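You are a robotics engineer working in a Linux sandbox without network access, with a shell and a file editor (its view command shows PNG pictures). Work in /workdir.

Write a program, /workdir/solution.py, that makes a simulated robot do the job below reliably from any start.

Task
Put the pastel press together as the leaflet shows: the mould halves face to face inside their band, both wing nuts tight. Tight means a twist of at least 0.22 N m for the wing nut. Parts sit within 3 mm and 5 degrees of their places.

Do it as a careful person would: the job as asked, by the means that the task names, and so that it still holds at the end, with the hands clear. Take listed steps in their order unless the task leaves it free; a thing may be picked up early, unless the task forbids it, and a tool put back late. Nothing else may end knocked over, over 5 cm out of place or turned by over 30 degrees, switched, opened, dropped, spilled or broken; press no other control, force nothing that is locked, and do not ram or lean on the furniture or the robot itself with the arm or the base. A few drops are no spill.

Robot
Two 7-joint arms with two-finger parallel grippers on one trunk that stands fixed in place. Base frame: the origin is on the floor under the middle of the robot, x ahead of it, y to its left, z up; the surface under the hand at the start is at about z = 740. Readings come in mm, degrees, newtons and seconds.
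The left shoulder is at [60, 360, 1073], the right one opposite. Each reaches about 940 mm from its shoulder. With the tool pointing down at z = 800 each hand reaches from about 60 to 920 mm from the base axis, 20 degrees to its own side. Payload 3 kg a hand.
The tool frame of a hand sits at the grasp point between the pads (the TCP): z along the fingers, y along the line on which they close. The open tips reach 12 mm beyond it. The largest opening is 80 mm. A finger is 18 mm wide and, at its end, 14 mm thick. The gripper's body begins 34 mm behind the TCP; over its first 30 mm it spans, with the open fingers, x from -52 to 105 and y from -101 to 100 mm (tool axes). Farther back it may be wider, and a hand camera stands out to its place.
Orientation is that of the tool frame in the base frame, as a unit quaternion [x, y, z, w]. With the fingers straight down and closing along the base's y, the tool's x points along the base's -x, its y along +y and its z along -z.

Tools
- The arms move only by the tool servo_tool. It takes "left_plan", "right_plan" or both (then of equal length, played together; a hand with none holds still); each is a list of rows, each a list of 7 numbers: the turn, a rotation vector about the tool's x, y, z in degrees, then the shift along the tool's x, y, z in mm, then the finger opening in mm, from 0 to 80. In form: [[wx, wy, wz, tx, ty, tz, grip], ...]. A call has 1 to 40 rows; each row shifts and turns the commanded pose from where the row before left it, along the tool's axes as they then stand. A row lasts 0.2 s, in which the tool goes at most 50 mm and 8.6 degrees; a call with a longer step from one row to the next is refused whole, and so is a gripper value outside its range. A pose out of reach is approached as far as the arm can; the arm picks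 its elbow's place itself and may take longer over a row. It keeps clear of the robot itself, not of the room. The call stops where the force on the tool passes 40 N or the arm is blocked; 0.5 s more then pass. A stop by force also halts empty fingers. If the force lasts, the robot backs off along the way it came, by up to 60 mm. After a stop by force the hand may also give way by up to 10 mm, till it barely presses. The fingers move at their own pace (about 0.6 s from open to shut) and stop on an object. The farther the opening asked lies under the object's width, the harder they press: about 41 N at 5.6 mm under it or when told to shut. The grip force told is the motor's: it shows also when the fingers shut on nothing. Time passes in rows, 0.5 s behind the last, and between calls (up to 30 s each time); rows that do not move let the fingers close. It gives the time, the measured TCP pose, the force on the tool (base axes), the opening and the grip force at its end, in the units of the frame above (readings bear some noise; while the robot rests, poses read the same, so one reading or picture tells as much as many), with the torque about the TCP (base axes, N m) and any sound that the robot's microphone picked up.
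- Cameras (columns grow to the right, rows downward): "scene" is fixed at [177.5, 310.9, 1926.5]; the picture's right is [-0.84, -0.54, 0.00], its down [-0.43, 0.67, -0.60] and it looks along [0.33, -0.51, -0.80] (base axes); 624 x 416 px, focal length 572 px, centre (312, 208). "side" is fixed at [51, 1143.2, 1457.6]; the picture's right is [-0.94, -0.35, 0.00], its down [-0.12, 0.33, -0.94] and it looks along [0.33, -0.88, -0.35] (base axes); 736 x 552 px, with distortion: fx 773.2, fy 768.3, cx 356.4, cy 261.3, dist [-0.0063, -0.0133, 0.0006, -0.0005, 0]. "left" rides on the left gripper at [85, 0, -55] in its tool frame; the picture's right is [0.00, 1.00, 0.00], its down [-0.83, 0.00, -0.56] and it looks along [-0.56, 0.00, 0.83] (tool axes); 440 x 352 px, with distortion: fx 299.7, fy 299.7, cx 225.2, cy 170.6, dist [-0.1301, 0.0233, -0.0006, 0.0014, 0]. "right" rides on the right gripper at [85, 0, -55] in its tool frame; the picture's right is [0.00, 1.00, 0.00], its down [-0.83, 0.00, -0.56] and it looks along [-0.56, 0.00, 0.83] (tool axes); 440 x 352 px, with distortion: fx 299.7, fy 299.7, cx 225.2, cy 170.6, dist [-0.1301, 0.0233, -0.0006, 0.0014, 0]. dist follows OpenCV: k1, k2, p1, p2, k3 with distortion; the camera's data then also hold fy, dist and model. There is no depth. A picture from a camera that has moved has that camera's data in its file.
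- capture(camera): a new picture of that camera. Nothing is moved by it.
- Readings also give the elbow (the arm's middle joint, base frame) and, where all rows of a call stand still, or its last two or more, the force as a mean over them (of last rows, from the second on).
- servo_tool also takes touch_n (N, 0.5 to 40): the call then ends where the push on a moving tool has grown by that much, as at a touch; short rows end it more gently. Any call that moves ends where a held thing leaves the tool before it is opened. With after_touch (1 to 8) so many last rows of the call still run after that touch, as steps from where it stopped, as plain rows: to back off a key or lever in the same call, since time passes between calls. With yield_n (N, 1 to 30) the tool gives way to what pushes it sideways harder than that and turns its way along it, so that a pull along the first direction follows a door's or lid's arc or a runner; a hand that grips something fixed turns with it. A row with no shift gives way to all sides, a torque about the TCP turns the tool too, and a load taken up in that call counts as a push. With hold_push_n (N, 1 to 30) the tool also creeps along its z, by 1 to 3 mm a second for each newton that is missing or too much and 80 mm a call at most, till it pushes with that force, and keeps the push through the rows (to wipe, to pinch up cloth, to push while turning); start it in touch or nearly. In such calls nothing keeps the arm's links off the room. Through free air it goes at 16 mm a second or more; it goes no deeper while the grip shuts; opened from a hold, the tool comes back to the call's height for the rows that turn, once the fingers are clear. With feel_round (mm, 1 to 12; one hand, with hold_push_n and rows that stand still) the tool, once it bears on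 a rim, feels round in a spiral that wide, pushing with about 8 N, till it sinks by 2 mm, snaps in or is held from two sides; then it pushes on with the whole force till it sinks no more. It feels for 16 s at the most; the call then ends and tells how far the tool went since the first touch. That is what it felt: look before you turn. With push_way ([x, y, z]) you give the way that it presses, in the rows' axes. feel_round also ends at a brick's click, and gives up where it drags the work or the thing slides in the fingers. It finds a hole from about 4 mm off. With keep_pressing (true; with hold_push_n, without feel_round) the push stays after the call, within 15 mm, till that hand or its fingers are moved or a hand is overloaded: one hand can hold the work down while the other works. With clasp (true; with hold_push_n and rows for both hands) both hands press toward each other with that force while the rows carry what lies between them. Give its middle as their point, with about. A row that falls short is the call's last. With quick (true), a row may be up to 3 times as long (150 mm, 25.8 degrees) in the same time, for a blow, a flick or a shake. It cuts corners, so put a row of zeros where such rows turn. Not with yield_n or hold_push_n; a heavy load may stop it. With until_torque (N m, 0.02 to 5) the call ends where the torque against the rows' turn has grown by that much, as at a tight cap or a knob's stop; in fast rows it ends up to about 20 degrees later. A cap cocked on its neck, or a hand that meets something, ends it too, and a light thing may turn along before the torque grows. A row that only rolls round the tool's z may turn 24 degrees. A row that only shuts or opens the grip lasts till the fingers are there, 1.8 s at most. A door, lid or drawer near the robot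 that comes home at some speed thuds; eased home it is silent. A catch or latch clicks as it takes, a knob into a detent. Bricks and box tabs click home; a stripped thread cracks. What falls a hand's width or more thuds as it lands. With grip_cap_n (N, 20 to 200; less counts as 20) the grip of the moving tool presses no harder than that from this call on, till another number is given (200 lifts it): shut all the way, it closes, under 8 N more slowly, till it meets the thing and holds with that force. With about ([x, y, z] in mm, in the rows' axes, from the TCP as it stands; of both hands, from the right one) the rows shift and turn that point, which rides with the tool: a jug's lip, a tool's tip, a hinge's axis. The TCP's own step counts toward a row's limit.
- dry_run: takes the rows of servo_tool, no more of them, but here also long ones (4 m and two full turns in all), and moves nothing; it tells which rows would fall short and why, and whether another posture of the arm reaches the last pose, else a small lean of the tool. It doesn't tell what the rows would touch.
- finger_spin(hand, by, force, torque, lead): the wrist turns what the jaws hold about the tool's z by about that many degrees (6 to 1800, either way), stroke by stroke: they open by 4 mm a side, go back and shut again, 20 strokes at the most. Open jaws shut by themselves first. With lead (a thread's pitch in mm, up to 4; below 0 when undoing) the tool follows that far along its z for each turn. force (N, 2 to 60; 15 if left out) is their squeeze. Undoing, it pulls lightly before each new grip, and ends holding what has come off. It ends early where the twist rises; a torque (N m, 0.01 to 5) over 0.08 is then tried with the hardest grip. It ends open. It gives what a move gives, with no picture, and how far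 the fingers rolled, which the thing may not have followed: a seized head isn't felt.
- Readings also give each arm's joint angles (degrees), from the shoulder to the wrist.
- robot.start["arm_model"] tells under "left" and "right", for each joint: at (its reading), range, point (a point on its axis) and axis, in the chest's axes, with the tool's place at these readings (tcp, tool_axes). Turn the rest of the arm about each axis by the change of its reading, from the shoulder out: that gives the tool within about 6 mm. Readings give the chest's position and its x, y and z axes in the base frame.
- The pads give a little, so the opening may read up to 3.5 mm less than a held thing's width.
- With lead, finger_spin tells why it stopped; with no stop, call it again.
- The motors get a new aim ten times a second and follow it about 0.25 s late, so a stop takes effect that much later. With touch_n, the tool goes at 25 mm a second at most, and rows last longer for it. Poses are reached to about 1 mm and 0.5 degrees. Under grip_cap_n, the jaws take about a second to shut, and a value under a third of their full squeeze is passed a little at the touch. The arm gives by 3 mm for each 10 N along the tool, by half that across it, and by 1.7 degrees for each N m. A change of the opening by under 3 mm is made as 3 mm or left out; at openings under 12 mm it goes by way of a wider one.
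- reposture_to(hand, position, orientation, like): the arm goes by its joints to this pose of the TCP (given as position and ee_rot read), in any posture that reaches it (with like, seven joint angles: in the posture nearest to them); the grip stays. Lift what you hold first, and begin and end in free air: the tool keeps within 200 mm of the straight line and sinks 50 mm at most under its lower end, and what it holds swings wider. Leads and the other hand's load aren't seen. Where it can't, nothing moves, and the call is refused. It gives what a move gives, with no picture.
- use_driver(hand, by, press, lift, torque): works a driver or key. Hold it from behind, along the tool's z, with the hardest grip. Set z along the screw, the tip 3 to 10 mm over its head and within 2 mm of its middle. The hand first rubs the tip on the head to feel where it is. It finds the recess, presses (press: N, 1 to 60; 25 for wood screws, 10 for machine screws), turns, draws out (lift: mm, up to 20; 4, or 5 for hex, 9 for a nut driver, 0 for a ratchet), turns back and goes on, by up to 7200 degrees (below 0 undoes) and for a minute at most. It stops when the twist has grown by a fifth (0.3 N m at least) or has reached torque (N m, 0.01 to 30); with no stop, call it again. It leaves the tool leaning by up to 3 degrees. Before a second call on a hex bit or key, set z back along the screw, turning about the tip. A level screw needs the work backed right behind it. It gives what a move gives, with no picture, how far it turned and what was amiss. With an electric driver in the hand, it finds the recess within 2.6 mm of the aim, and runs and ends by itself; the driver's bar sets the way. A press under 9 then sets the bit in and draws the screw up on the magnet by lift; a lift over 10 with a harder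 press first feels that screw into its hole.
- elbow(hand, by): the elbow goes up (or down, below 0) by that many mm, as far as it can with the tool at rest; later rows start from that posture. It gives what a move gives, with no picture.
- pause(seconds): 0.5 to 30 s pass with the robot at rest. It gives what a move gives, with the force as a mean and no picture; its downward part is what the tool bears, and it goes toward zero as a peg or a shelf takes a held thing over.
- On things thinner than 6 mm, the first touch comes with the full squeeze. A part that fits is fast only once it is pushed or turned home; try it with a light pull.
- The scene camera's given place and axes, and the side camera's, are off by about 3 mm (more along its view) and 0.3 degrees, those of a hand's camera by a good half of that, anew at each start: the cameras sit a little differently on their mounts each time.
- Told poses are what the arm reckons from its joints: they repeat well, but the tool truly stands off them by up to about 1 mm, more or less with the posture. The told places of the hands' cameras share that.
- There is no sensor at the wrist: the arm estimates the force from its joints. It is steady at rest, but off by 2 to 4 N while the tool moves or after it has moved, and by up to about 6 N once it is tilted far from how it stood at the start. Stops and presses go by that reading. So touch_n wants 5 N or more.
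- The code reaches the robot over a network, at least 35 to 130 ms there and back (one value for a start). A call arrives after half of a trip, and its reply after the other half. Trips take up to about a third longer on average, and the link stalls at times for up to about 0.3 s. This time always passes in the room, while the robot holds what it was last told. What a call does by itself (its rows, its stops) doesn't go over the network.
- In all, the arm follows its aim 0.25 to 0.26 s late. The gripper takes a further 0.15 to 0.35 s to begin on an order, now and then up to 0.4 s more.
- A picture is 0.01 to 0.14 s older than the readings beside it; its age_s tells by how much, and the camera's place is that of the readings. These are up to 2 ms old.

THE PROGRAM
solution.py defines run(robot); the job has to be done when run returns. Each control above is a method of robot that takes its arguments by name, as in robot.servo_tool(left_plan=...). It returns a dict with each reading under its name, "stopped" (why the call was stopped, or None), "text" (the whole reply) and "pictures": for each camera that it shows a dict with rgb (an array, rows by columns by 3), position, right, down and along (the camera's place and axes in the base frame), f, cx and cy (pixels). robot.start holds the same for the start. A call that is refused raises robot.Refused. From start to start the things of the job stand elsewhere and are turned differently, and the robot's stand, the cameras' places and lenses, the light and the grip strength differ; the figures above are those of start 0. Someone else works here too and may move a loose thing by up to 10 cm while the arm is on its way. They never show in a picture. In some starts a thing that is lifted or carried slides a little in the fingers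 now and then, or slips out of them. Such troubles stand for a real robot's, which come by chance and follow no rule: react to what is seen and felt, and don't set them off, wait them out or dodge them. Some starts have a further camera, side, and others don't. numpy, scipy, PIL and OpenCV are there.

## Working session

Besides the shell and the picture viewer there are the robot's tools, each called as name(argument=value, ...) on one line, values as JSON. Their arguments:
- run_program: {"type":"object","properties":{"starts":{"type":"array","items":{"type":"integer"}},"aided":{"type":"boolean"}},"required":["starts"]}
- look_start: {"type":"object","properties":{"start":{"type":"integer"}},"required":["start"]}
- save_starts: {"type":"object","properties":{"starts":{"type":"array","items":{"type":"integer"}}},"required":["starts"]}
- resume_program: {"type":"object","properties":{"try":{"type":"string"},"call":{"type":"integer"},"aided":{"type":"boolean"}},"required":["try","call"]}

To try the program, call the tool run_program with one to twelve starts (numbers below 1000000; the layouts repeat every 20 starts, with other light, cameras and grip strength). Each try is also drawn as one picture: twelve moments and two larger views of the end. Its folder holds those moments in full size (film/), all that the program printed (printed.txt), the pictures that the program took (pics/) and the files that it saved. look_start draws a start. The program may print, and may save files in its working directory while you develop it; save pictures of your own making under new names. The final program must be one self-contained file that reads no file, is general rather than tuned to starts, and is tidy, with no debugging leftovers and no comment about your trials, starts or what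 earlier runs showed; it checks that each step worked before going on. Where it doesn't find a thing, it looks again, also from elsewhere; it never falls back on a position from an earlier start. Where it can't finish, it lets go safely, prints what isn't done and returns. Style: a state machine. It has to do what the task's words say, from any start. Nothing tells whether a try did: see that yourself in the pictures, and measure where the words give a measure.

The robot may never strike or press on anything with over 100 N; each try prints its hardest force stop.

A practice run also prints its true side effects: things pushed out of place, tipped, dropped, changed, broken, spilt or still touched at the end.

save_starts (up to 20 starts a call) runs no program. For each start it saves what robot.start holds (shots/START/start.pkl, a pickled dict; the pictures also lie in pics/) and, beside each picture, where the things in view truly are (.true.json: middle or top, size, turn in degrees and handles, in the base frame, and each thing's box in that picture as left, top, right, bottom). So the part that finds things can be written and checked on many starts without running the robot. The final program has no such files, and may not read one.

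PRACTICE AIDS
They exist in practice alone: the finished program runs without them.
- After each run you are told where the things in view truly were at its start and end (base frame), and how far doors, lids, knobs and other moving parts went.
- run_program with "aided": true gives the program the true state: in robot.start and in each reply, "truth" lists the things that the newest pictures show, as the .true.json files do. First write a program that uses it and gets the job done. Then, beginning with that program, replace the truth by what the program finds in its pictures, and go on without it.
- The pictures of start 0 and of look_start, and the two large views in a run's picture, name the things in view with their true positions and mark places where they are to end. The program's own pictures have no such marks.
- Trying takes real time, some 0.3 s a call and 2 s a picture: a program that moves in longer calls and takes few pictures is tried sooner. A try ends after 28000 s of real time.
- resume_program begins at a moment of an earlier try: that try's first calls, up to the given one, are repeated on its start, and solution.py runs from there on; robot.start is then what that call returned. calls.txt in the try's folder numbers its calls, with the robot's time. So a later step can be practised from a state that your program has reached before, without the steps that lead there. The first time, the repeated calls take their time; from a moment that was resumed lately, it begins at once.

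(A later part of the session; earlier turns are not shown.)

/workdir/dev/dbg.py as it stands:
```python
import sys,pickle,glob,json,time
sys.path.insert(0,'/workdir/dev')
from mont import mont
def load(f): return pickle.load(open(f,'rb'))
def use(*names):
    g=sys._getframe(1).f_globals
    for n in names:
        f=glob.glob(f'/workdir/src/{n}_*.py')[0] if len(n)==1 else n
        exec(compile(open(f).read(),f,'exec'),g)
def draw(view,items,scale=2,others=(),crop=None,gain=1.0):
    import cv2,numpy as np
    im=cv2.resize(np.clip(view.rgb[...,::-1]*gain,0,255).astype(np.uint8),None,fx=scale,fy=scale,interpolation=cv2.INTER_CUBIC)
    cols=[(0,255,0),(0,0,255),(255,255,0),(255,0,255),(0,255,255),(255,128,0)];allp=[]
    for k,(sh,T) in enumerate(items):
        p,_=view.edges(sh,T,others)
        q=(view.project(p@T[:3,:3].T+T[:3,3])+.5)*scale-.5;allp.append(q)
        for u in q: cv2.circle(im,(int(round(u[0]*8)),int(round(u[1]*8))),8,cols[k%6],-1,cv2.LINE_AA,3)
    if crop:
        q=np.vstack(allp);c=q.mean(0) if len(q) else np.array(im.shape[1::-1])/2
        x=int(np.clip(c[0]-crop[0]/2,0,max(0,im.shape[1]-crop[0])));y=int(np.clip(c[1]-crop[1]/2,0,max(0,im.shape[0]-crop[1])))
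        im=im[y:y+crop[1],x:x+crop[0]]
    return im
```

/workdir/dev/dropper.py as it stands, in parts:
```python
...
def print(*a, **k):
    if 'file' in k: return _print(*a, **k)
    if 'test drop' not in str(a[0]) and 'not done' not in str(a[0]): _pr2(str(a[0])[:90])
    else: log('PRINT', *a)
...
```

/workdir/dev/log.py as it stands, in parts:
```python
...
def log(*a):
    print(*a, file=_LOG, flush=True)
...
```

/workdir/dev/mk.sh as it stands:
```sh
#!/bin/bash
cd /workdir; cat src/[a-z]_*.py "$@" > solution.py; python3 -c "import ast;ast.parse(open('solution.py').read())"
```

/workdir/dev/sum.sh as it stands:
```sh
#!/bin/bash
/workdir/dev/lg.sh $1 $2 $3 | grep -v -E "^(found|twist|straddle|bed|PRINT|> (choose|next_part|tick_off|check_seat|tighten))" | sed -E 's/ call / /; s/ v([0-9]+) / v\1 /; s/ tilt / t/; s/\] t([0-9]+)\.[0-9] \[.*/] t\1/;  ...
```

View /workdir/runs/034_start44/film.png

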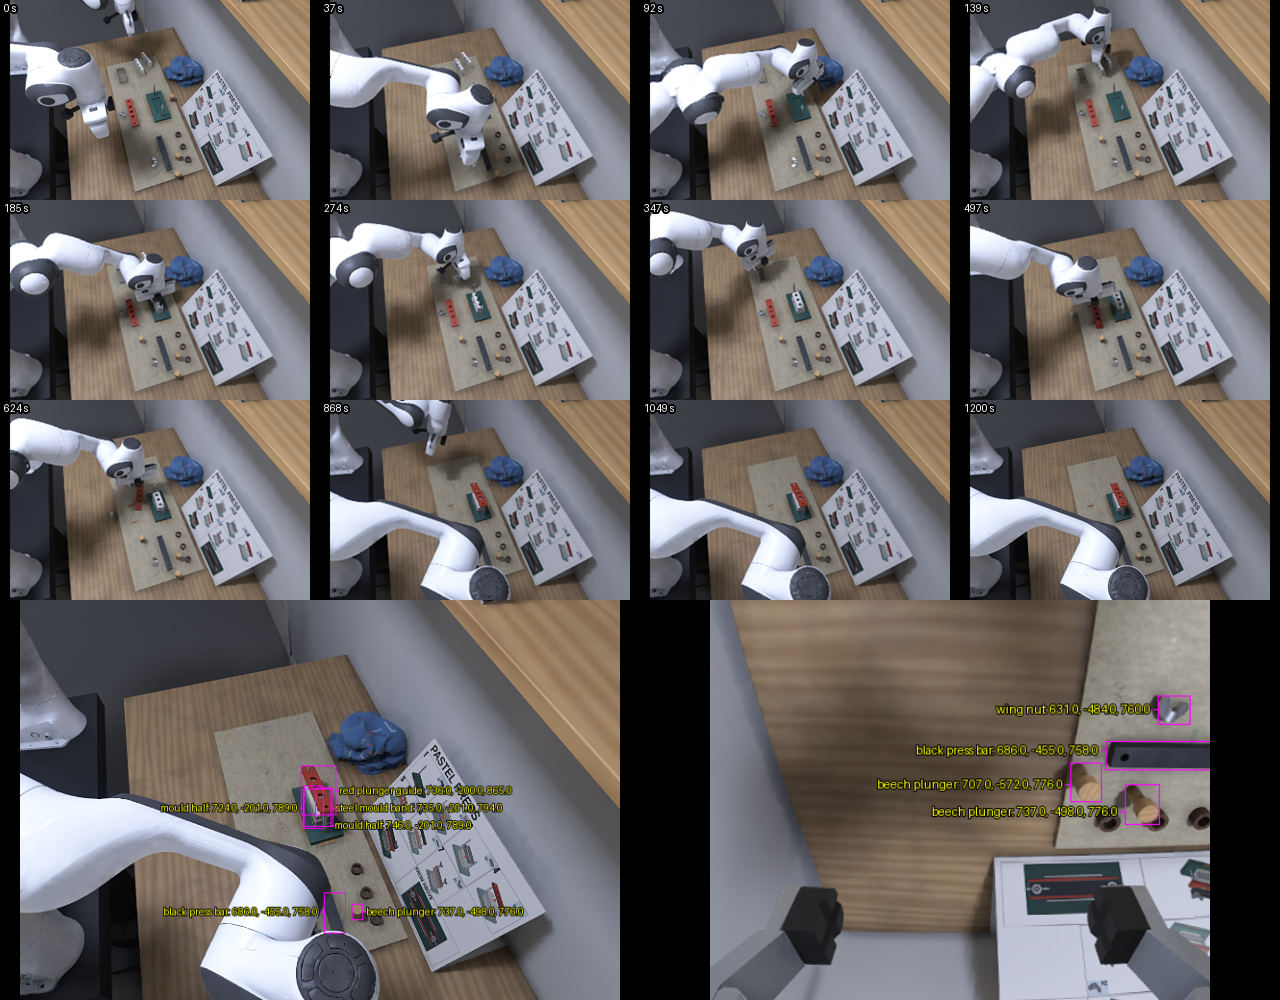

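```bash
cd /workdir && cat dev/lg.sh; grep -n -E "^\s+\[(16[0-9]|17[0-2])\]|NOTE" runs/034_start44/log.txt | awk -F: '$1>0' | sed -n '/\[160\]/,/\[172\]/p' | cut -c1-330
```

```text
#!/bin/bash
# lg.sh RUNGLOB [from-call] [to-call] [all]
cat /workdir/runs/$1*/log.txt | grep -v "look v" | awk -v a=${2:-0} -v b=${3:-99999} '/^STATE/{c=$4} /^  \[/{c=substr($1,2)+0} c>=a && c<=b' | { [ -n "$4" ] && cat || grep -v "^  \["; } | sed 's/ err \[[^]]*\] \[[^]]*\]//; s/\[ */[/g; s/  */ /g; s/array//g; s/(right hand): the force on the tool changed by as much as was asked.*/touch/; s/\([0-9]\.[0-9]\)[0-9]/\1/g; s/ rv \[[^]]*\]//; s/^NOTE //; s/^STATE /> /' | cut -c1-200
240:  [160] look v45 tool-read [ 0.1  -0.01 -0.21]
241:NOTE bed 73 v45 [ 0.08  0.06 -0.11] rv [ 0.01 -0.    0.04] tilt 0.0
242:NOTE seat 81 v45 [ 1.05  0.62 34.46] rv [-0.03 -0.22  0.36] tilt 0.2
247:  [161] r n14  -> [ 590.5 -198.3  890.3] yaw 29.94 lean [-2.9   5.51] err [0.45 0.36 0.28] [ 0.1   0.31 -0.08] F [-0.1  0.6  0.9] Tq [ 0.    0.05 -0.03] gap 79.9 q [ 10  19   8 121  -5  46  -9] 
248:  [162] look v46 tool-read [-0.1  -0.24 -0.07]
249:  [163] r n23  -> [ 586.3 -203.1  890.6] yaw -90.16 lean [6.24 0.07] err [-0.42  0.13  0.58] [ 0.24  0.09 -0.16] F [0.2 1.5 2.2] Tq [-0.17  0.03 -0.04] gap 79.9 q [ 21  15  -6 128  13  35  96] 
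250:  [164] look v47 tool-read [ 0.36 -0.06 -0.38]
251:NOTE locate 74 v47 [  -0.13 -145.35    6.97] rv [   0.02   -0.01 -179.92] tilt 0.0
254:  [165] r n1  -> [ 586.3 -203.1  890.5] yaw -90.16 lean [6.24 0.07] err [-0.42  0.13  0.48] [ 0.24  0.09 -0.16] F [0.1 1.4 2.1] Tq [-0.17  0.03 -0.02] gap 50.0 q [ 21  15  -6 128  13  35  96] 
255:  [166] r n9  -> [ 588.2 -175.6  816.3] yaw -89.84 lean [ 0.16 -0.16] err [0.51 0.18 0.22] [ 0.16 -0.16  0.07] F [-0.9 -1.6  2.3] Tq [ 0.08 -0.14  0.04] gap 50.0 q [ 27  26  -7 125   7  29 104] 
256:  [167] look v48 tool-read [ 0.38  0.03 -0.3 ]
257:NOTE pick 82 v48 [  -0.19 -145.11    7.22] rv [   0.02   -0.01 -179.95] tilt 0.0
258:  [168] r n2  -> [ 587.2 -175.7  804.8] yaw -90.16 lean [-0.08  0.08] err [-0.74  0.02  0.46] [-0.09  0.08 -0.22] F [-0.9  1.4  1.4] Tq [-0.09  0.04 -0.08] gap 50.0 q [ 27  28  -7 125   7  28 104] 
259:  [169] r n2  -> [ 588.2 -175.1  797.9] yaw -89.68 lean [-0.08  0.08] err [ 0.26  0.62 -0.44] [-0.09  0.08  0.26] F [ 0.6 -0.4  1.6] Tq [0.01 0.09 0.01] gap 50.0 q [ 27  29  -7 124   7  27 104] 
260:  [170] r n8 {'touch_n': 9} -> [ 588.4 -175.8  771.1] yaw -89.68 lean [-0.08  0.08] err [ 0.46 -0.08 -0.67] [-0.09  0.08  0.26] F [ 0.2 -1.   2.4] Tq [0.07 0.07 0.15] gap 50.0 q [ 26  33  -6 123   8  25 103] 
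261:  [171] r n1  -> [ 588.1 -175.7  771.2] yaw -89.68 lean [-0.    0.16] err [ 0.16  0.02 -0.57] [-0.    0.16  0.26] F [-0.6  1.8  0.6] Tq [-0.18 -0.04 -0.11] gap 19.4 q [ 26  33  -6 123   8  25 103] 
265:  [172] r n1  -> [ 588.2 -175.6  771.6] yaw -89.68 lean [-0.    0.16] err [ 0.26  0.12 -0.17] [-0.    0.16  0.26] F [-0.2  1.3  0.2] Tq [-0.22 -0.03  0.02] gap 27.4 q [ 26  33  -6 123   8  25 103] 
```

```bash
cd /workdir && sed -n '/STATE build_in call 261/,/STATE search/p' runs/034_start44/log.txt | cut -c1-330
```

```text
STATE build_in call 261 guide
  [262] r n21  -> [ 631.9 -201.6  897.1] yaw -90.40 lean [-0.   -0.16] err [-1.2  -0.44 -0.19] [ 0.12 -0.14 -0.26] F [-1.7  1.2 -1.4] Tq [-0.17 -0.09  0.05] gap 35.6 q [ 24  21  -8 118   5  41 103] 
  [263] r n10  -> [ 732.7 -201.1  897.8] yaw -90.32 lean [-0.   -0.16] err [-0.4   0.05  0.49] [ 0.12 -0.14 -0.18] F [-2.4  0.5 -0.8] Tq [-0.04 -0.19 -0.08] gap 35.6 q [ 20  36  -8  93   6  51 100] 
  [264] look v70 tool-read [ 0.16 -0.33 -0.31]
NOTE hand 82 v70 [  0.24  -0.2  133.17] rv [ 0.25  0.1  -0.17] tilt 0.3 [ 1.25 -0.07 13.18] rv [  -0.18 -179.96   -0.03]
NOTE bed 20 v70 [-0.63  1.93 -2.01] rv [-0.   -0.   -0.03] tilt 0.0 [  1.98   1.42 148.37] rv [  0.39 179.93   0.42]
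  [265] r n2  -> [ 733.1 -201.2  892.7] yaw -90.32 lean [-0.57 -0.08] err [-0.03 -0.05  0.38] [-0.54 -0.05 -0.22] F [-2.2  0.   0.4] Tq [ 0.17 -0.46  0.06] gap 35.6 q [ 20  37  -8  93   6  51 100] 
  [266] r n2  -> [ 733.1 -200.6  888.8] yaw -90.32 lean [0.08 0.24] err [-0.03  0.55 -0.02] [ 0.11  0.27 -0.22] F [-1.5 -0.3 -1.5] Tq [-0.07 -0.1   0.05] gap 35.6 q [ 20  37  -8  93   6  51 100] 
  [267] r n30 {'touch_n': 7} -> [ 733.7 -200.6  885.4] yaw -90.65 lean [0.08 0.24] err [ 0.57  0.55 55.07] [ 0.11  0.27 -0.54] F [ 0.1 -0.8 -1.8] Tq [ 0.16 -0.24 -0.1 ] gap 36.0 q [ 20  38  -8  92   6  51 100] ["stopped in row 4 (right hand): the force on the tool changed by as much as was asked; the commanded pose now lies on t
  [268] r n28 {'touch_n': 7} -> [ 734.  -199.9  875.5] yaw -90.32 lean [-0.08 -0.24] err [ 0.3   0.7  45.18] [-0.16 -0.49  0.32] F [ 1.  1. -2.] Tq [ 0.15 -0.11  0.05] gap 35.6 q [ 20  38  -8  93   6  49 100] ["stopped in row 8 (right hand): the force on the tool changed by as much as was asked; the commanded pose now lies on th
  [269] r n23 {'touch_n': 7} -> [ 734.3 -199.7  873.8] yaw -90.08 lean [-0.08  0.08] err [ 0.3   0.2  43.48] [0.   0.32 0.24] F [ 3.1  0.4 -3.7] Tq [ 0.08 -0.07  0.17] gap 36.0 q [ 20  39  -8  92   6  50 100] ["stopped in row 4 (right hand): the force on the tool changed by as much as was asked; the commanded pose now lies on th
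  [270] r n22 {'touch_n': 7} -> [ 734.3 -199.7  873.8] yaw -90.16 lean [-0.08 -0.08] err [ 0.    0.   43.48] [-0.   -0.16 -0.08] F [ 1.5  0.4 -0.1] Tq [ 0.17 -0.06  0.15] gap 35.6 q [ 20  39  -8  93   6  49 100] ["stopped in row 4 (right hand): the force on the tool changed by as much as was asked; the commanded pose now lies on
  [271] r n2 {'hold_push_n': 10, 'feel_round': 3, 'push_way': [0.0014124223142719676, -0.0014164235106296785, 0.9999979994018212]} -> [ 735.4 -199.5  873.7] yaw -89.51 lean [-0.16  0.49] err [ 1.1  0.2 -0.1] [-0.08  0.57  0.65] F [-2.6 -1.7 -0.2] Tq [ 0.11 -0.23  0.05] gap 35.6 q [20 39 -8 92  7 50 99] ['the right tool went sinc
  [272] r n6 {'touch_n': 20} -> [ 736.7 -199.8  896.9] yaw -89.35 lean [-0.16  0.32] err [ 1.3  -0.3  -0.42] [ 0.   -0.16  0.16] F [0.1 0.4 2.5] Tq [0.06 0.01 0.01] gap 0.0 q [20 37 -8 91  6 52 99] ['stopped in row 6 (right hand): the held thing left the tool; the commanded pose is now the measured one']
  [273] look v71 tool-read [-0.03  0.2  -0.54]
NOTE hand 24 v71 [  1.02   3.8  121.92] rv [-0.31 -4.4   0.99] tilt 4.4 [-1.3  0.3 23.3] rv [  0.55 175.72   0.07]
SETBACK build_in Setback("the guide isn't in the fingers as it should be")
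PRINT setback in build_in: the guide isn't in the fingers as it should be
STATE recover call 273 guide
  [274] r n1  -> [ 736.6 -199.7  896.9] yaw -89.35 lean [-0.16  0.49] err [-0.1  0.1  0. ] [-0.    0.16 -0.  ] F [-0.6  0.6  2.3] Tq [-0.14  0.01 -0.07] gap 0.0 q [20 37 -8 91  6 53 99] 
  [275] r n6  -> [ 736.7 -199.8  941.8] yaw -89.35 lean [-0.25  0.4 ] err [-0.25 -0.13 -0.1 ] [-0.08  0.08  0.  ] F [-3.2  0.2  0.4] Tq [ 0.01 -0.23 -0.05] gap 0.0 q [ 20  34  -9  90   6  57 100] 
STATE next_part call 275 guide
STATE locate call 275 guide
  [276] r n8  -> [ 735.7 -201.3 1004.1] yaw -90.32 lean [ 5.92 -0.26] err [-0.4   0.43 -0.35] [-0.08 -0.23 -0.34] F [-1.1 -0.5 -0.1] Tq [ 0.1  -0.06  0.22] gap 79.6 q [18 28 -7 89 10 62 97] 
  [277] look v72 tool-read [ 0.22 -0.09 -0.48]
  [278] r n23  -> [ 739.2 -197.1 1005.4] yaw 29.71 lean [-2.77  5.08] err [-0.23  0.06  0.95] [ 0.2  -0.13 -0.29] F [ 0.4 -0.5  2.1] Tq [ 0.11 -0.07  0.13] gap 79.6 q [  7  34   9  78  -6  74 -13] 
  [279] look v73 tool-read [-0.27  0.01 -0.24]
NOTE locate 74 v73 [  0.34   1.64 107.56] rv [ 0.41 -9.38  1.06] tilt 9.4
NOTE bed 59 v73 [ 0.39  1.14 -2.24] rv [-0.   -0.    0.23] tilt 0.0
STATE choose call 279 guide
STATE pick call 279 guide
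  [280] r n1  -> [ 739.2 -197.1 1005.4] yaw 29.71 lean [-2.77  5.08] err [-0.23  0.06  0.95] [ 0.2  -0.13 -0.29] F [ 0.4 -0.4  2.1] Tq [ 0.1  -0.08  0.13] gap 50.4 q [  7  34   9  78  -6  74 -13] 
  [281] r n22  -> [ 735.  -200.8  917.2] yaw -88.87 lean [ 0.49 -0.32] err [ 0.64 -0.77  0.57] [-0.14  0.    0.04] F [ 0.2 -1.6  1.9] Tq [0.11 0.   0.05] gap 50.4 q [ 22  35 -10  92   8  53  98] 
  [282] look v74 tool-read [ 0.19  0.21 -0.28]
NOTE pick 75 v74 [  0.15   0.59 110.15] rv [ 0.39 -9.39  0.7 ] tilt 9.4
  [283] r n2  -> [ 734.1 -199.8  905.2] yaw -89.35 lean [ 0.57 -0.4 ] err [-0.42  0.29  0.22] [-0.06 -0.08 -0.32] F [1.5 0.3 0.8] Tq [-0.04  0.11 -0.09] gap 50.4 q [ 22  36 -10  93   8  52  98] 
  [284] r n2  -> [ 734.5 -199.9  898.5] yaw -88.87 lean [ 0.57 -0.4 ] err [-0.06  0.12 -0.48] [-0.06 -0.08  0.17] F [ 0.3 -1.2  1.6] Tq [0.07 0.   0.12] gap 50.4 q [ 21  36 -10  93   8  51  98] 
  [285] r n8 {'touch_n': 9} -> [ 734.7 -199.8  872.6] yaw -88.87 lean [ 0.57 -0.4 ] err [-0.01 -0.07  0.14] [-0.06 -0.08  0.17] F [0.1 0.5 1.1] Tq [-0.13 -0.03  0.06] gap 50.4 q [21 39 -9 93  8 49 97] 
  [286] r n1  -> [ 734.7 -199.8  872.8] yaw -88.87 lean [ 0.57 -0.4 ] err [-0.01 -0.07  0.34] [-0.06 -0.08  0.17] F [0.2 0.4 1.1] Tq [-0.13 -0.02  0.07] gap 36.0 q [21 39 -9 93  8 49 97] 
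  [287] r n6 {'touch_n': 15} -> [ 733.9 -199.6  874.7] yaw -88.87 lean [ 0.57 -0.4 ] err [ -0.81   0.13 -27.76] [-0.06 -0.08  0.17] F [-1.9  1.1  1.8] Tq [-0.21 -0.01  0.12] gap 36.0 q [ 21  38 -10  93   8  49  97] ["stopped in row 3 (right hand): the force on the tool changed by as much as was asked; the commanded pose now lies
  [288] r n6 {'touch_n': 15} -> [ 733.8 -199.7  874.8] yaw -88.87 lean [0.65 0.01] err [ -0.1  -0.1 -28. ] [0.08 0.41 0.  ] F [-1.6  0.8 -0.5] Tq [-0.24  0.01  0.09] gap 35.6 q [21 39 -9 93  8 49 97] ["stopped in row 4 (right hand): the force on the tool changed by as much as was asked; the commanded pose now lies on the row's l
SETBACK pick Setback("the guide didn't come up")
PRINT setback in pick: the guide didn't come up
STATE recover call 288 guide
  [289] r n1  -> [ 734.  -199.7  874.8] yaw -88.70 lean [ 0.49 -0.32] err [0.2 0.  0. ] [-0.16 -0.33  0.16] F [-3.4  0.4  0.6] Tq [0.04 0.05 0.22] gap 35.6 q [ 21  38 -10  93   8  49  97] 
  [290] r n20 {'touch_n': 20} -> [ 734.7 -200.3  880.9] yaw -89.11 lean [ 0.49 -0.16] err [  0.9  -0.6 -72.9] [-0.16 -0.16 -0.24] F [-7.5 -2.4  1.3] Tq [0.12 0.12 0.13] gap 35.6 q [ 21  38 -10  93   8  50  97] ["stopped in row 5 (right hand): the force on the tool changed by as much as was asked; the commanded pose now lies on t
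  [291] r n19 {'touch_n': 20} -> [ 735.1 -200.   894.6] yaw -89.03 lean [ 0.57 -0.56] err [  0.4   0.3 -59.2] [ 0.08 -0.4   0.08] F [-1.3  1.9 -0.4] Tq [-0.16 -0.12 -0.04] gap 0.0 q [ 22  37 -10  93   8  50  98] ['stopped in row 5 (right hand): the held thing left the tool; the commanded pose is now the measured one']
  [292] r n15 {'touch_n': 20} -> [ 734.8 -200.4  952.6] yaw -89.11 lean [ 0.57 -0.4 ] err [-0.3 -0.4 -1.2] [-0.    0.16 -0.08] F [-2.2  1.3  0.9] Tq [-0.17 -0.25 -0.02] gap 0.0 q [ 22  32 -10  91   7  57  98] 
  [293] r n24  -> [624.6   3.4 780.5] yaw 0.81 lean [-0.18  9.75] err [-0.17  0.11  0.73] [-0.04 -0.24 -0.05] F [-0.5 -0.8  1.1] Tq [0.08 0.06 0.1 ] gap 0.0 q [24 49  9 88 -3 52 32] 
  [294] look v75 tool-read [ 0.22  0.02 -0.32]
NOTE hand 11 v75 [-204.04 -116.32   19.64] rv [-1.73  1.86 90.61] tilt 2.3 [ 5.69 -0.05 12.75] rv [  0.02 172.5   -0.01]
SETBACK recover Setback("the guide isn't in the fingers as it should be")
PRINT setback in recover: the guide isn't in the fingers as it should be
STATE recover call 294 guide
  [295] r n1  -> [624.6   3.3 780.7] yaw 0.81 lean [-0.18  9.75] err [-0.17  0.01  0.93] [-0.04 -0.24 -0.05] F [-0.5 -0.8  1. ] Tq [0.08 0.09 0.1 ] gap 0.0 q [24 49  9 88 -3 52 32] 
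  [296] r n6  -> [633.1   3.  823.8] yaw 0.81 lean [ 0.04 10.21] err [ 0.52 -0.41 -0.29] [ 0.18  0.21 -0.07] F [ 1.5 -0.5  1.3] Tq [-0.05  0.09  0.02] gap 0.0 q [23 46 10 87 -2 57 31] 
STATE next_part call 296 guide
STATE locate call 296 guide
  [297] r n15  -> [625.8   5.8 880.2] yaw 60.06 lean [-4.92  3.24] err [ 0.63 -0.12 -0.2 ] [0.28 0.25 0.04] F [-0.6 -0.1  0.6] Tq [-0.12 -0.07  0.06] gap 79.9 q [ 19  39  18  92 -16  57 -18] 
  [298] look v76 tool-read [ 0.03 -0.22 -0.08]
  [299] r n23  -> [623.7   0.5 880.5] yaw -59.86 lean [5.23 3.34] err [-0.87  0.21  0.1 ] [0.04 0.33 0.15] F [-0.7 -0.8  1.7] Tq [-0.07 -0.12 -0.01] gap 79.9 q [31 34  0 99  8 48 86] 
  [300] look v77 tool-read [ 0.08 -0.09 -0.27]
NOTE locate 16 v77 [-42.94 -49.39  53.47] rv [-0.01 -0.01  7.55] tilt 0.0
STATE search call 300 guide
```

```bash
cd /workdir && cat dev/show.py | head -30; python3 dev/show.py 034_start44 1 3 48 49 50o 52o 54o 56o; grep -h "NOTE bed" runs/034_start5*/log.txt | cut -c1-60 | head -30
```

```text
import sys; sys.path.insert(0,'/workdir/dev')
from dbg import *
use('a','b','c','d')
K={k.name:k for k in KIT+[BED,LEAFLET]}
def getview(f):
    d=load(f); v=View(d['pic'],d['tool'],inv(d['tool'])@d['frame'],jaws(round(d['gap']))); v.d=d; return v
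if __name__=='__main__':
    run,scale,cols=sys.argv[1],float(sys.argv[2]),int(sys.argv[3]); ims=[]
    for n in sys.argv[4:]:
        over=n.endswith('o'); v=getview(glob.glob(f'runs/{run}*/v{int(n.rstrip("o")):03d}.pkl')[0])
        items=[(K[k].shape,T) for k,T,h in v.d['parts']] if over else []
        im=draw(v,items,scale,items,gain=min(2.5,215/np.percentile(v.rgb,97))); cv2.putText(im,n,(4,16),0,.6,(0,255,255),2); ims.append(im)
    mont(ims,'tmp/m.png',cols)
NOTE bed 77 v22 [-0.79  0.15  0.14] rv [0.01 0.   0.07] tilt
NOTE bed 80 v23 [ 0.46 -0.24 -0.21] rv [ 0.01  0.   -0.11] t
NOTE bed 70 v33 [-0.41  0.02 -0.2 ] rv [ 0.01 -0.01  0.01] t
NOTE bed 74 v34 [ 0.19 -0.12 -0.05] rv [ 0.   -0.   -0.12] t
NOTE bed 82 v35 [0.47 0.1  0.05] rv [ 0.  -0.   0.1] tilt 0.
NOTE bed 73 v40 [0.35 0.04 0.13] rv [0.01 0.   0.01] tilt 0.
NOTE bed 81 v41 [-0.35 -0.13  0.07] rv [ 0.01 -0.   -0.01] t
NOTE bed 25 v46 [ 0.34  0.19 -0.02] rv [-0.    0.    0.02] t
NOTE bed 85 v47 [ 0.71  0.01 -0.28] rv [0.01 0.   0.01] tilt
NOTE bed 71 v52 [-1.06  0.32 -0.2 ] rv [ 0.01 -0.   -0.05] t
NOTE bed 72 v53 [-0.01 -0.    0.  ] rv [ 0.01 -0.    0.01] t
NOTE bed 75 v58 [-0.2  -0.12  0.15] rv [ 0.01 -0.    0.08] t
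NOTE bed 80 v59 [-0.14  0.11  0.07] rv [ 0.01 -0.   -0.03] t
NOTE bed 61 v64 [ 0.37  0.01 -0.09] rv [-0.   -0.   -0.01] t
NOTE bed 75 v65 [ 0.04  0.01 -0.14] rv [ 0.    0.   -0.04] t
NOTE bed 24 v70 [ 0.62  0.02 -0.04] rv [ 0.    0.   -0.02] t
NOTE bed 76 v71 [ 0.77  0.1  -0.  ] rv [0.   0.   0.02] tilt
NOTE bed 67 v92 [-0.21  0.45  0.02] rv [0.   0.   0.12] tilt
NOTE bed 70 v93 [-0.66 -0.84 -0.15] rv [-0.    0.    0.09] t
NOTE bed 73 v123 [0.16 0.4  0.22] rv [ 0.   -0.   -0.13] til
NOTE bed 64 v124 [-0.2  -0.12 -0.23] rv [-0.    0.    0.08] 
NOTE bed 58 v125 [0.14 0.14 0.04] rv [0.   0.   0.22] tilt 0
NOTE bed 62 v126 [ 0.17 -0.37  0.29] rv [-0.    0.   -0.18] 
NOTE bed 63 v127 [ 0.14 -0.11  0.29] rv [-0.    0.    0.02] 
NOTE bed 57 v128 [0.06 0.39 0.11] rv [0.   0.   0.02] tilt 0
NOTE bed 62 v129 [ 0.   -0.31  0.17] rv [-0.    0.   -0.05] 
NOTE bed 58 v130 [0.11 0.33 0.12] rv [-0.    0.   -0.01] til
NOTE bed 62 v131 [-0.02 -0.45 -0.17] rv [ 0.   -0.   -0.04] 
NOTE bed 56 v132 [0.08 0.53 0.14] rv [0.   0.   0.07] tilt 0
NOTE bed 63 v133 [ 0.24 -0.55 -0.12] rv [-0.    0.   -0.09] 
```

View /workdir/tmp/m.png

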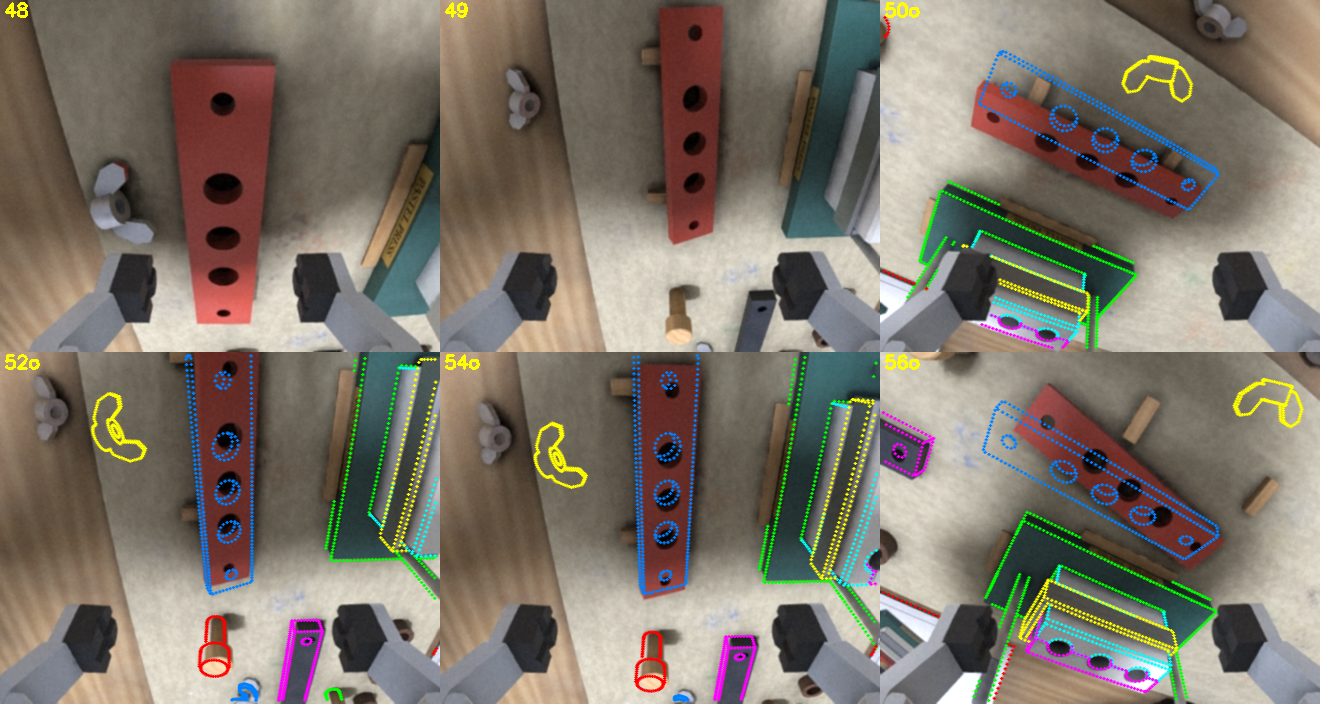

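```bash
cd /workdir && cat > solution.py <<'E'
import numpy as np
def show(r, tag):
    t = r.get('truth') or []
    print(tag, r.get('right_position'), r.get('right_finger_gap'), [(x['name'][:9], np.round(x.get('middle')).tolist()) for x in t if x['name'].startswith(('wing','red'))], flush=True)
def run(robot):
    r = robot.capture(camera='right'); show(r,'a')
    for k in range(3):
        r = robot.servo_tool(right_plan=[[0,0,0,0,0,3,50]]*3, touch_n=9)
        r = robot.capture(camera='right'); show(r,'d')
    r = robot.servo_tool(right_plan=[[0,0,0,0,0,0,0]])
    r = robot.capture(camera='right'); show(r,'c')
E
```

```text
(no output)
```

resume_program(try="034_start44", call=169, aided=true)

```text
start 44: the program crashed; ended at 399 s after 1 calls; force stops 0; side effects: none; picture: runs/035_start44/film.png
truly, at the start (base frame, mm): mould half middle [760.0, 125.0, 781.0], turned -75.0 degrees; mould half middle [705.0, 83.0, 781.0], turned -80.0 degrees; steel mould band middle [588.0, 70.0, 760.0], turned -90.0 degrees; red plunger guide middle [588.0, -200.0, 764.0], turned -90.0 degrees; beech plunger middle [815.0, -185.0, 776.0], turned 178.0 degrees; beech plunger middle [734.0, -498.0, 776.0], turned 146.0 degrees; beech plunger middle [704.0, -572.0, 776.0], turned 27.0 degrees; black press bar middle [683.0, -455.0, 758.0], turned -90.0 degrees; wing nut middle [537.0, -190.0, 760.0], turned 111.0 degrees; wing nut middle [626.0, -487.0, 760.0], turned -108.0 degrees; blue painting t-shirt middle [953.0, -23.0, 784.0], its own corners (two of the hem, then the upper outer ends) [[1047.0, -15.0, 744.0], [943.0, -41.0, 742.0], [1034.0, 106.0, 752.0], [1022.0, -82.0, 741.0]], the middle of its top edge [843.0, 9.0, 745.0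], 12% lying open; press board middle [673.0, -200.0, 752.0], turned -90.0 degrees; press bed middle [733.0, -200.0, 812.0], turned -90.0 degrees
truly, at the end (base frame, mm): mould half middle [744.0, -200.0, 789.0], turned -90.0 degrees; mould half middle [722.0, -200.0, 789.0], turned 90.0 degrees; steel mould band middle [734.0, -200.0, 794.0], turned -90.0 degrees; red plunger guide middle [588.0, -200.0, 764.0], turned -90.0 degrees; beech plunger middle [596.0, -371.0, 776.0], turned 178.0 degrees; beech plunger middle [734.0, -498.0, 776.0], turned 146.0 degrees; beech plunger middle [704.0, -572.0, 776.0], turned 27.0 degrees; black press bar middle [683.0, -455.0, 758.0], turned -90.0 degrees; wing nut middle [536.0, -187.0, 760.0], turned 111.0 degrees; wing nut middle [627.0, -484.0, 760.0], turned -108.0 degrees; press board middle [673.0, -200.0, 752.0], turned -90.0 degrees; press bed middle [733.0, -200.0, 812.0], turned -90.0 degrees; folded grey t-shirt middle [492.0, -140.0, 504.0], turned -89.0 degrees; blue painting t-shirt middle [953.0, -23.0, 784.0], its own corners (two of the hem, then the upper outer ends) [[1047.0, -15.0, 744.0], [943.0, -41.0, 742.0], [1034.0, 106.0, 752.0], [1022.0, -82.0, 741.0]], the middle of its top edge [843.0, 9.0, 745.0], 12% lying open; press leaflet middle [949.0, -451.0, 873.0], turned -90.0 degrees
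AttributeError: 'NoneType' object has no attribute 'rint'

The above exception was the direct cause of the following exception:

Traceback (most recent call last):
  File "solution.py", line 6, in run
    r = robot.capture(camera='right'); show(r,'a')
                                       ~~~~^^^^^^^
  File "solution.py", line 4, in show
    print(tag, r.get('right_position'), r.get('right_finger_gap'), [(x['name'][:9], np.round(x.get('middle')).tolist()) for x in t if x['name'].startswith(('wing','red'))], flush=True)
                                                                                    ~~~~~~~~^^^^^^^^^^^^^^^^^
TypeError: loop of ufunc does not support argument 0 of type NoneType which has no callable rint method
```

```bash
cd /workdir && sed -i "s/\[(x\['name'\]\[:9\].*flush=True)/[str(x)[:110] for x in t if x['name'].startswith(('wing','red'))][:2], flush=True)/" solution.py && cat solution.py | head -5
```

```text
import numpy as np
def show(r, tag):
    t = r.get('truth') or []
    print(tag, r.get('right_position'), r.get('right_finger_gap'), [str(x)[:110] for x in t if x['name'].startswith(('wing','red'))][:2], flush=True)
def run(robot):
```

resume_program(try="034_start44", call=169, aided=true)

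```text
start 44: the program ran to its end; ended at 405 s after 9 calls; force stops 0; side effects: pr guide is still touched; picture: runs/036_start44/film.png
truly, at the start (base frame, mm): mould half middle [760.0, 125.0, 781.0], turned -75.0 degrees; mould half middle [705.0, 83.0, 781.0], turned -80.0 degrees; steel mould band middle [588.0, 70.0, 760.0], turned -90.0 degrees; red plunger guide middle [588.0, -200.0, 764.0], turned -90.0 degrees; beech plunger middle [815.0, -185.0, 776.0], turned 178.0 degrees; beech plunger middle [734.0, -498.0, 776.0], turned 146.0 degrees; beech plunger middle [704.0, -572.0, 776.0], turned 27.0 degrees; black press bar middle [683.0, -455.0, 758.0], turned -90.0 degrees; wing nut middle [537.0, -190.0, 760.0], turned 111.0 degrees; wing nut middle [626.0, -487.0, 760.0], turned -108.0 degrees; blue painting t-shirt middle [953.0, -23.0, 784.0], its own corners (two of the hem, then the upper outer ends) [[1047.0, -15.0, 744.0], [943.0, -41.0, 742.0], [1034.0, 106.0, 752.0], [1022.0, -82.0, 741.0]], the middle of its top edge [843.0, 9.0, 745.0], 12% lying open; press board middle [673.0, -200.0, 752.0], turned -90.0 degrees; press bed middle [733.0, -200.0, 812.0], turned -90.0 degrees
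truly, at the end (base frame, mm): mould half middle [744.0, -200.0, 789.0], turned -90.0 degrees; mould half middle [722.0, -200.0, 789.0], turned 90.0 degrees; steel mould band middle [734.0, -200.0, 794.0], turned -90.0 degrees; red plunger guide middle [589.0, -200.0, 764.0], turned -90.0 degrees; beech plunger middle [596.0, -371.0, 776.0], turned 178.0 degrees; beech plunger middle [734.0, -498.0, 776.0], turned 146.0 degrees; beech plunger middle [704.0, -572.0, 776.0], turned 27.0 degrees; black press bar middle [683.0, -455.0, 758.0], turned -90.0 degrees; wing nut middle [536.0, -187.0, 760.0], turned 111.0 degrees; wing nut middle [627.0, -484.0, 760.0], turned -108.0 degrees; press board middle [673.0, -200.0, 752.0], turned -90.0 degrees; press bed middle [733.0, -200.0, 812.0], turned -90.0 degrees; folded grey t-shirt middle [492.0, -140.0, 504.0], turned -89.0 degrees; folded grey t-shirt middle [509.0, -135.0, 484.0], turned -91.0 degrees; blue painting t-shirt middle [953.0, -23.0, 784.0], its own corners (two of the hem, then the upper outer ends) [[1047.0, -15.0, 744.0], [943.0, -41.0, 742.0], [1034.0, 106.0, 752.0], [1022.0, -82.0, 741.0]], the middle of its top edge [843.0, 9.0, 745.0], 12% lying open; press leaflet middle [949.0, -451.0, 873.0], turned -90.0 degrees
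a None None ["{'name': 'red plunger guide', 'centre': [588.0, -200.0, 764.0], 'size': [168.0, 36.0, 10.0], 'yaw': -90.0, 'ti", "{'name': 'wing nut', 'centre': [536.0, -187.0, 760.0], 'size': [44.0, 18.0, 23.0], 'yaw': 111.0, 'tilt': 90, '"]
d None None ["{'name': 'red plunger guide', 'centre': [588.0, -200.0, 764.0], 'size': [168.0, 36.0, 10.0], 'yaw': -90.0, 'ti", "{'name': 'wing nut', 'centre': [536.0, -187.0, 760.0], 'size': [44.0, 18.0, 23.0], 'yaw': 111.0, 'tilt': 90, '"]
d None None ["{'name': 'red plunger guide', 'centre': [588.0, -200.0, 764.0], 'size': [168.0, 36.0, 10.0], 'yaw': -90.0, 'ti", "{'name': 'wing nut', 'centre': [536.0, -187.0, 760.0], 'size': [44.0, 18.0, 23.0], 'yaw': 111.0, 'tilt': 90, '"]
d None None ["{'name': 'red plunger guide', 'centre': [588.0, -200.0, 764.0], 'size': [168.0, 36.0, 10.0], 'yaw': -90.0, 'ti", "{'name': 'wing nut', 'centre': [536.0, -187.0, 760.0], 'size': [44.0, 18.0, 23.0], 'yaw': 111.0, 'tilt': 90, '"]
c None None ["{'name': 'red plunger guide', 'centre': [589.0, -200.0, 764.0], 'size': [168.0, 36.0, 10.0], 'yaw': -90.0, 'ti", "{'name': 'wing nut', 'centre': [536.0, -187.0, 760.0], 'size': [44.0, 18.0, 23.0], 'yaw': 111.0, 'tilt': 90, '"]
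```

```bash
cd /workdir && cat > solution.py <<'E'
import numpy as np
def show(r, tag):
    t = r.get('truth') or []
    print(tag, [(x['name'][:3], x.get('centre'), x.get('yaw'), x.get('tilt')) for x in t if x['name'].startswith(('wing','red'))][:2], flush=True)
def run(robot):
    r = robot.capture(camera='right'); show(r,'a')
    r = robot.servo_tool(right_plan=[[0,0,0,0,0,0,0]]); print(r['right_finger_gap'])
    r = robot.capture(camera='right'); show(r,'c')
E
```

```text
(no output)
```

resume_program(try="034_start44", call=171, aided=true)

```text
start 44: the program ran to its end; ended at 404 s after 3 calls; force stops 0; side effects: pr guide is still touched; picture: runs/037_start44/film.png
truly, at the start (base frame, mm): mould half middle [760.0, 125.0, 781.0], turned -75.0 degrees; mould half middle [705.0, 83.0, 781.0], turned -80.0 degrees; steel mould band middle [588.0, 70.0, 760.0], turned -90.0 degrees; red plunger guide middle [588.0, -200.0, 764.0], turned -90.0 degrees; beech plunger middle [815.0, -185.0, 776.0], turned 178.0 degrees; beech plunger middle [734.0, -498.0, 776.0], turned 146.0 degrees; beech plunger middle [704.0, -572.0, 776.0], turned 27.0 degrees; black press bar middle [683.0, -455.0, 758.0], turned -90.0 degrees; wing nut middle [537.0, -190.0, 760.0], turned 111.0 degrees; wing nut middle [626.0, -487.0, 760.0], turned -108.0 degrees; blue painting t-shirt middle [953.0, -23.0, 784.0], its own corners (two of the hem, then the upper outer ends) [[1047.0, -15.0, 744.0], [943.0, -41.0, 742.0], [1034.0, 106.0, 752.0], [1022.0, -82.0, 741.0]], the middle of its top edge [843.0, 9.0, 745.0], 12% lying open; press board middle [673.0, -200.0, 752.0], turned -90.0 degrees; press bed middle [733.0, -200.0, 812.0], turned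 -90.0 degrees
truly, at the end (base frame, mm): mould half middle [747.0, -200.0, 789.0], turned -90.0 degrees; mould half middle [725.0, -200.0, 789.0], turned 90.0 degrees; steel mould band middle [736.0, -201.0, 794.0], turned -90.0 degrees; red plunger guide middle [597.0, -205.0, 782.0], turned -84.0 degrees; beech plunger middle [600.0, -370.0, 776.0], turned 178.0 degrees; beech plunger middle [737.0, -498.0, 776.0], turned 145.0 degrees; beech plunger middle [707.0, -572.0, 776.0], turned 27.0 degrees; black press bar middle [686.0, -455.0, 758.0], turned -90.0 degrees; wing nut middle [485.0, -176.0, 748.0], turned 81.0 degrees; wing nut middle [631.0, -484.0, 760.0], turned -108.0 degrees; press board middle [675.0, -200.0, 752.0], turned -90.0 degrees; press bed middle [735.0, -200.0, 812.0], turned -90.0 degrees; folded grey t-shirt middle [492.0, -140.0, 504.0], turned -89.0 degrees; folded grey t-shirt middle [509.0, -135.0, 484.0], turned -91.0 degrees; blue painting t-shirt middle [953.0, -23.0, 784.0], its own corners (two of the hem, then the upper outer ends) [[1047.0, -15.0, 744.0], [943.0, -41.0, 742.0], [1034.0, 106.0, 752.0], [1022.0, -82.0, 741.0]], the middle of its top edge [843.0, 9.0, 745.0], 12% lying open; press leaflet middle [949.0, -451.0, 873.0], turned -90.0 degrees
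a [('red', [597.0, -205.0, 782.0], -84.0, 32), ('win', [485.0, -176.0, 748.0], 81.0, 120)]
19.4
c [('red', [597.0, -205.0, 782.0], -84.0, 32), ('win', [485.0, -176.0, 748.0], 81.0, 120)]
```

```bash
cd /workdir && dev/mk.sh dev/log.py; dev/sum.sh 034_start55 250 | head -40; dev/sum.sh 034_start45 | head -60
```

```text
h42t0 > build_in 255 h37t1 seat 62 v71 [-1 -0 94] t0 
L 264 nut 73 v73 [61 -221 -2] t90 > pick 268 70 h41t77 !("the nut isn't in the fingers as it should be") > recover 282 
L 284 nut 62 v77 [55 -226 -1] t90 > push 289 
L 295 nut 65 v79 [49 -274 2] t120 > pick 300 65 h71t119 > set_down 310 h73t89 
L 317 nut 70 v84 [-12 -182 8] t90 > pick 321 67 h75t89 > set_down 330 h70t17 
L 337 nut 62 v89 [4 -183 -0] t0 > pick 341 63 h71t0 > build_in 350 h76t0 > start_thread 359 seat 74 v93 [-70 -0 115] t0 
L 363 nut 70 v95 [379 -209 8] t90 > pick 367 73 !('the fingers missed the nut') > recover 374 
L 376 nut 67 v98 [410 -183 2] t120 
L 380 nut 74 v100 [410 -183 2] t120 > pick 384 70 h77t119 > set_down 393 h71t90 
L 400 nut 77 v105 [11 -180 8] t90 > pick 404 71 !('the fingers missed the nut') > recover 412 
L 413 nut 61 v108 [-3 -135 13] t120 
L 418 nut 66 v110 [-3 -135 13] t120 > pick 422 64 h67t120 > set_down 431 h74t89 
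L 437 nut 72 v115 [1 -195 8] t90 > pick 441 71 h69t92 > set_down 451 h69t17 
L 458 nut 66 v120 [-0 -185 -0] t0 > pick 462 64 h63t0 > build_in 471 h75t0 > start_thread 478 seat 76 v124 [69 -0 115] t0 > run_down 482 nut > finish 707 nut 


> survey 0  
L 28 half 77 v14 [-266 -0 -1] t0 > pick 32 70 h74t0 > build_in 41 h77t0 seat 68 v18 [0 2 7] t0 
L 54 half 74 v20 [0 2 6] t0 > pick 58 67 h76t0 > build_in 67 h81t0 seat 71 v24 [0 0 7] t0 
L 76 half 71 v26 [-259 76 -0] t0 > pick 80 67 h77t0 > set_down 89 h79t0 
L 95 half 72 v31 [-192 -40 -0] t0 > pick 99 70 h78t0 > build_in 108 h77t0 seat 74 v35 [-0 19 15] t0 > join 117 seat 69 v36 [-0 0 11] t3 > settle 131 half 
L 137 half 63 v38 [0 0 6] t0 
L 141 band 67 v40 [-270 -145 0] t0 > pick 145 7 
L 148 band 63 v43 [-208 -160 -0] t0 
L 152 band 67 v45 [-207 -159 -0] t0 > pick 156 65 h64t0 > build_in 165 h65t0 seat 83 v49 [0 1 34] t0 
L 174 guide 80 v51 [-0 -145 7] t0 > pick 178 84 h87t0 > build_in 187 h83t0 seat 80 v55 [0 0 68] t0 
L 200 plunger 61 v57 [141 29 0] t0 > pick 204 60 h71t0 > build_in 213 h72t0 seat 62 v61 [-30 0 43] t0 
L 222 plunger 63 v63 [256 -97 1] t0 > pick 226 65 h74t0 > build_in 235 h75t0 seat 60 v67 [-0 -0 44] t0 
L 249 plunger 69 v69 [383 59 -4] t83 > pick 253 72 h67t82 > set_down 262 h63t83 
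L 268 plunger 76 v74 [15 -90 6] t83 > pick 272 64 h53t82 > set_down 281 h64t4 
L 288 plunger 64 v79 [2 -112 0] t0 > pick 292 71 h75t0 > build_in 301 h77t0 seat 64 v83 [30 0 43] t0 
L 310 bar 81 v85 [254 -50 -0] t0 > pick 314 66 h30t0 > build_in 323 h36t0 seat 59 v89 [-0 0 93] t0 
L 332 nut 72 v91 [150 -157 7] t90 > pick 336 67 h77t89 > set_down 345 h76t17 
L 352 nut 68 v96 [5 -184 -0] t0 > pick 356 67 h73t0 > build_in 365 h79t0 > start_thread 371 seat 76 v100 [-70 0 115] t0 
L 375 nut 77 v102 [277 -209 7] t90 > pick 379 58 h74t90 > set_down 388 h74t90 
L 394 nut 75 v107 [7 -192 8] t90 > pick 398 73 h81t89 > set_down 408 h76t17 
L 415 nut 63 v112 [2 -182 -1] t0 > pick 419 63 h74t0 > build_in 428 h81t0 > start_thread 437 seat 80 v116 [69 -0 114] t0 > run_down 441 nut > finish 890 nut 
```

```bash
cd /workdir && sed -n '/^def likeness/,$p' src/d_view.py; sed -n '/^def fit/,/^def likeness/p' src/d_view.py | head -60
```

```text
def likeness(shape, T, views, others=()):
    """The share of a shape's visible edges that the views bear out. It can't much exceed the share
    of the edges across its length, so that a few long straight lines don't pass for a part."""
    borne, count = np.zeros(2), np.full(2, 8.0)
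    for view in views:
        points, tangents = view.edges(shape, T, others)
        if len(points) >= 6:
            pixels, normal = view.normals(apply(T, points), tangents @ T[:3, :3].T)
            lengthwise = (np.abs(tangents[:, 0]) > 0.9).astype(int)
            borne += np.bincount(lengthwise, match_edges(view, pixels, normal, 1.5)[1], 2)
            count += np.bincount(lengthwise, minlength=2)
    return min(borne.sum() / count.sum(), 1.15 * borne[0] / count[0])


def lattice(reaches, step, axes=np.eye(3)):
    """Shifts on a grid that reaches so far along each of the axes."""
    lines = [step * np.arange(-round(r / step), round(r / step) + 1) for r in reaches]
    return np.array(list(itertools.product(*lines))) @ axes.T


def seek(shape, T, views, others, shifts, turns, **hold):
    """Try a pose with all shifts and turns, and fit the likeliest. Gives the likeness and the pose."""
    pivot, tried = apply(T, shape.middle), []
    for R in turns:
        guess, total = pose(pivot, R) @ pose(-pivot) @ T, np.zeros(len(shifts))
        for view in views:
            points, tangents = view.edges(shape, guess, others)
            if len(points) >= 6:
                few = slice(None, None, len(points) // 100 + 1)
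                world = apply(guess, points[few])
                normal = view.normals(world, tangents[few] @ guess[:3, :3].T)[1]
                total += view.score(view.project(world + shifts[:, None]), normal)
        tried.append((total.max(), shifted(guess, shifts[total.argmax()])))
    starts = [T] + [guess for _, guess in sorted(tried, key=first, reverse=True)[:3]]
    fits = [fit(shape, start, views, others, **hold) for start in starts]
    return max(((likeness(shape, F, views, others) + 0.03 * (F is fits[0]), F) for F in fits), key=first)


def true_mount(view):
    """A hand camera's pose on its tool, from where it sees its own open fingers; or None."""
    view = copy.copy(view)
    view.frame, view.blockers = MOUNT, []
    shifts = lattice((3.75, 3.75, 7.5), 0.75, MOUNT[:3, :3])
    normal = view.normals(FINGERS.points, FINGERS.tangents)[1]
    best = shifts[view.score(view.project(FINGERS.points + shifts[:, None]), normal).argmax()]
    T = fit(FINGERS, pose(best), [view], stiff=[0, 0, 0, 100, 100, 100], reaches=(2, 1.5, 1, 1, 1, 1))
    return inv(T) @ MOUNT if likeness(FINGERS, T, [view]) > 0.45 else None
def fit(shape, T, views, others=(), stiff=(0,) * 6, axes=np.eye(3), reaches=(4, 3, 2, 1.5, 1, 1)):
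    """Move a pose till the shape's edges lie on those in the pictures.

    stiff holds it to where it began: weights for shifts along and turns about the given axes.
    """
    start, both = T, np.kron(np.eye(2), axes)
    spring = both @ np.diag(stiff) @ both.T
    for k, reach in enumerate(reaches):
        if k % 2 == 0:
            seen = [view.edges(shape, T, others) for view in views]
        pivot = apply(T, shape.middle)
        H = np.diag([0.05] * 3 + [0.05 * (shape.radius / 57) ** 2] * 3)
        g = np.zeros(6)
        for view, (points, tangents) in zip(views, seen):
            if len(points) < 6:
                continue
            world = apply(T, points)
            pixels, normal = view.normals(world, tangents @ T[:3, :3].T)
            offset, weight = match_edges(view, pixels, normal, reach)
            slide = np.stack([np.sum((view.project(world + 0.1 * a) - pixels) * normal, 1) * 10
                              for a in (X, Y, Z)], 1)
            J = np.hstack([slide, np.radians(np.cross(world - pivot, slide))])
            H += J.T @ (J * weight[:, None])
            g += J.T @ (weight * offset)
        miss = np.concatenate([apply(start, shape.middle) - pivot, rotvec(start[:3, :3] @ T[:3, :3].T)])
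        step = np.linalg.solve(H + spring, g + spring @ miss)
        T = pose(pivot + step[:3], turn(step[3:], 1)) @ pose(-pivot) @ T
    return T


def likeness(shape, T, views, others=()):
```

```bash
cd /workdir && python3 dev/show.py 034_start44 1.4 3 70o 73 45o; python3 - <<'E'
import glob,re
import numpy as np
rows=[]
for f in sorted(glob.glob('/workdir/runs/0[23]*/log.txt')):
    L=[l for l in open(f) if l.startswith('NOTE bed')]
    for a,b in zip(L,L[1:]):
        m=re.match(r'NOTE bed (\d+) v(\d+) \[([^]]*)\]',a); n=re.match(r'NOTE bed (\d+) v(\d+) \[([^]]*)\]',b)
        if int(m[1])<=35 and int(n[2])==int(m[2])+1: rows.append([int(m[1]),*map(float,m[3].split()),*map(float,n[3].split())])
R=np.array(rows); np.set_printoptions(precision=2,suppress=True)
print(len(R)); print(np.percentile(R,[0,5,50,95,100],axis=0)); print(np.percentile(R[:,1:4]-R[:,4:],[0,5,50,95,100],axis=0))
E
```

```text
24
[[13.   -1.53 -0.92 -2.01 -1.3  -0.98 -0.78]
 [18.15 -0.72 -0.52 -1.44 -1.23 -0.85 -0.38]
 [25.    0.15  0.01 -0.03  0.15  0.01 -0.03]
 [32.85  1.51  0.6   0.75  1.53  0.36  0.35]
 [33.    2.01  0.87  0.97  1.91  0.55  0.44]]
[[-0.74 -0.46 -1.95]
 [-0.37 -0.19 -1.47]
 [ 0.07  0.18  0.02]
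 [ 0.74  0.45  0.47]
 [ 0.79  1.02  1.29]]
```

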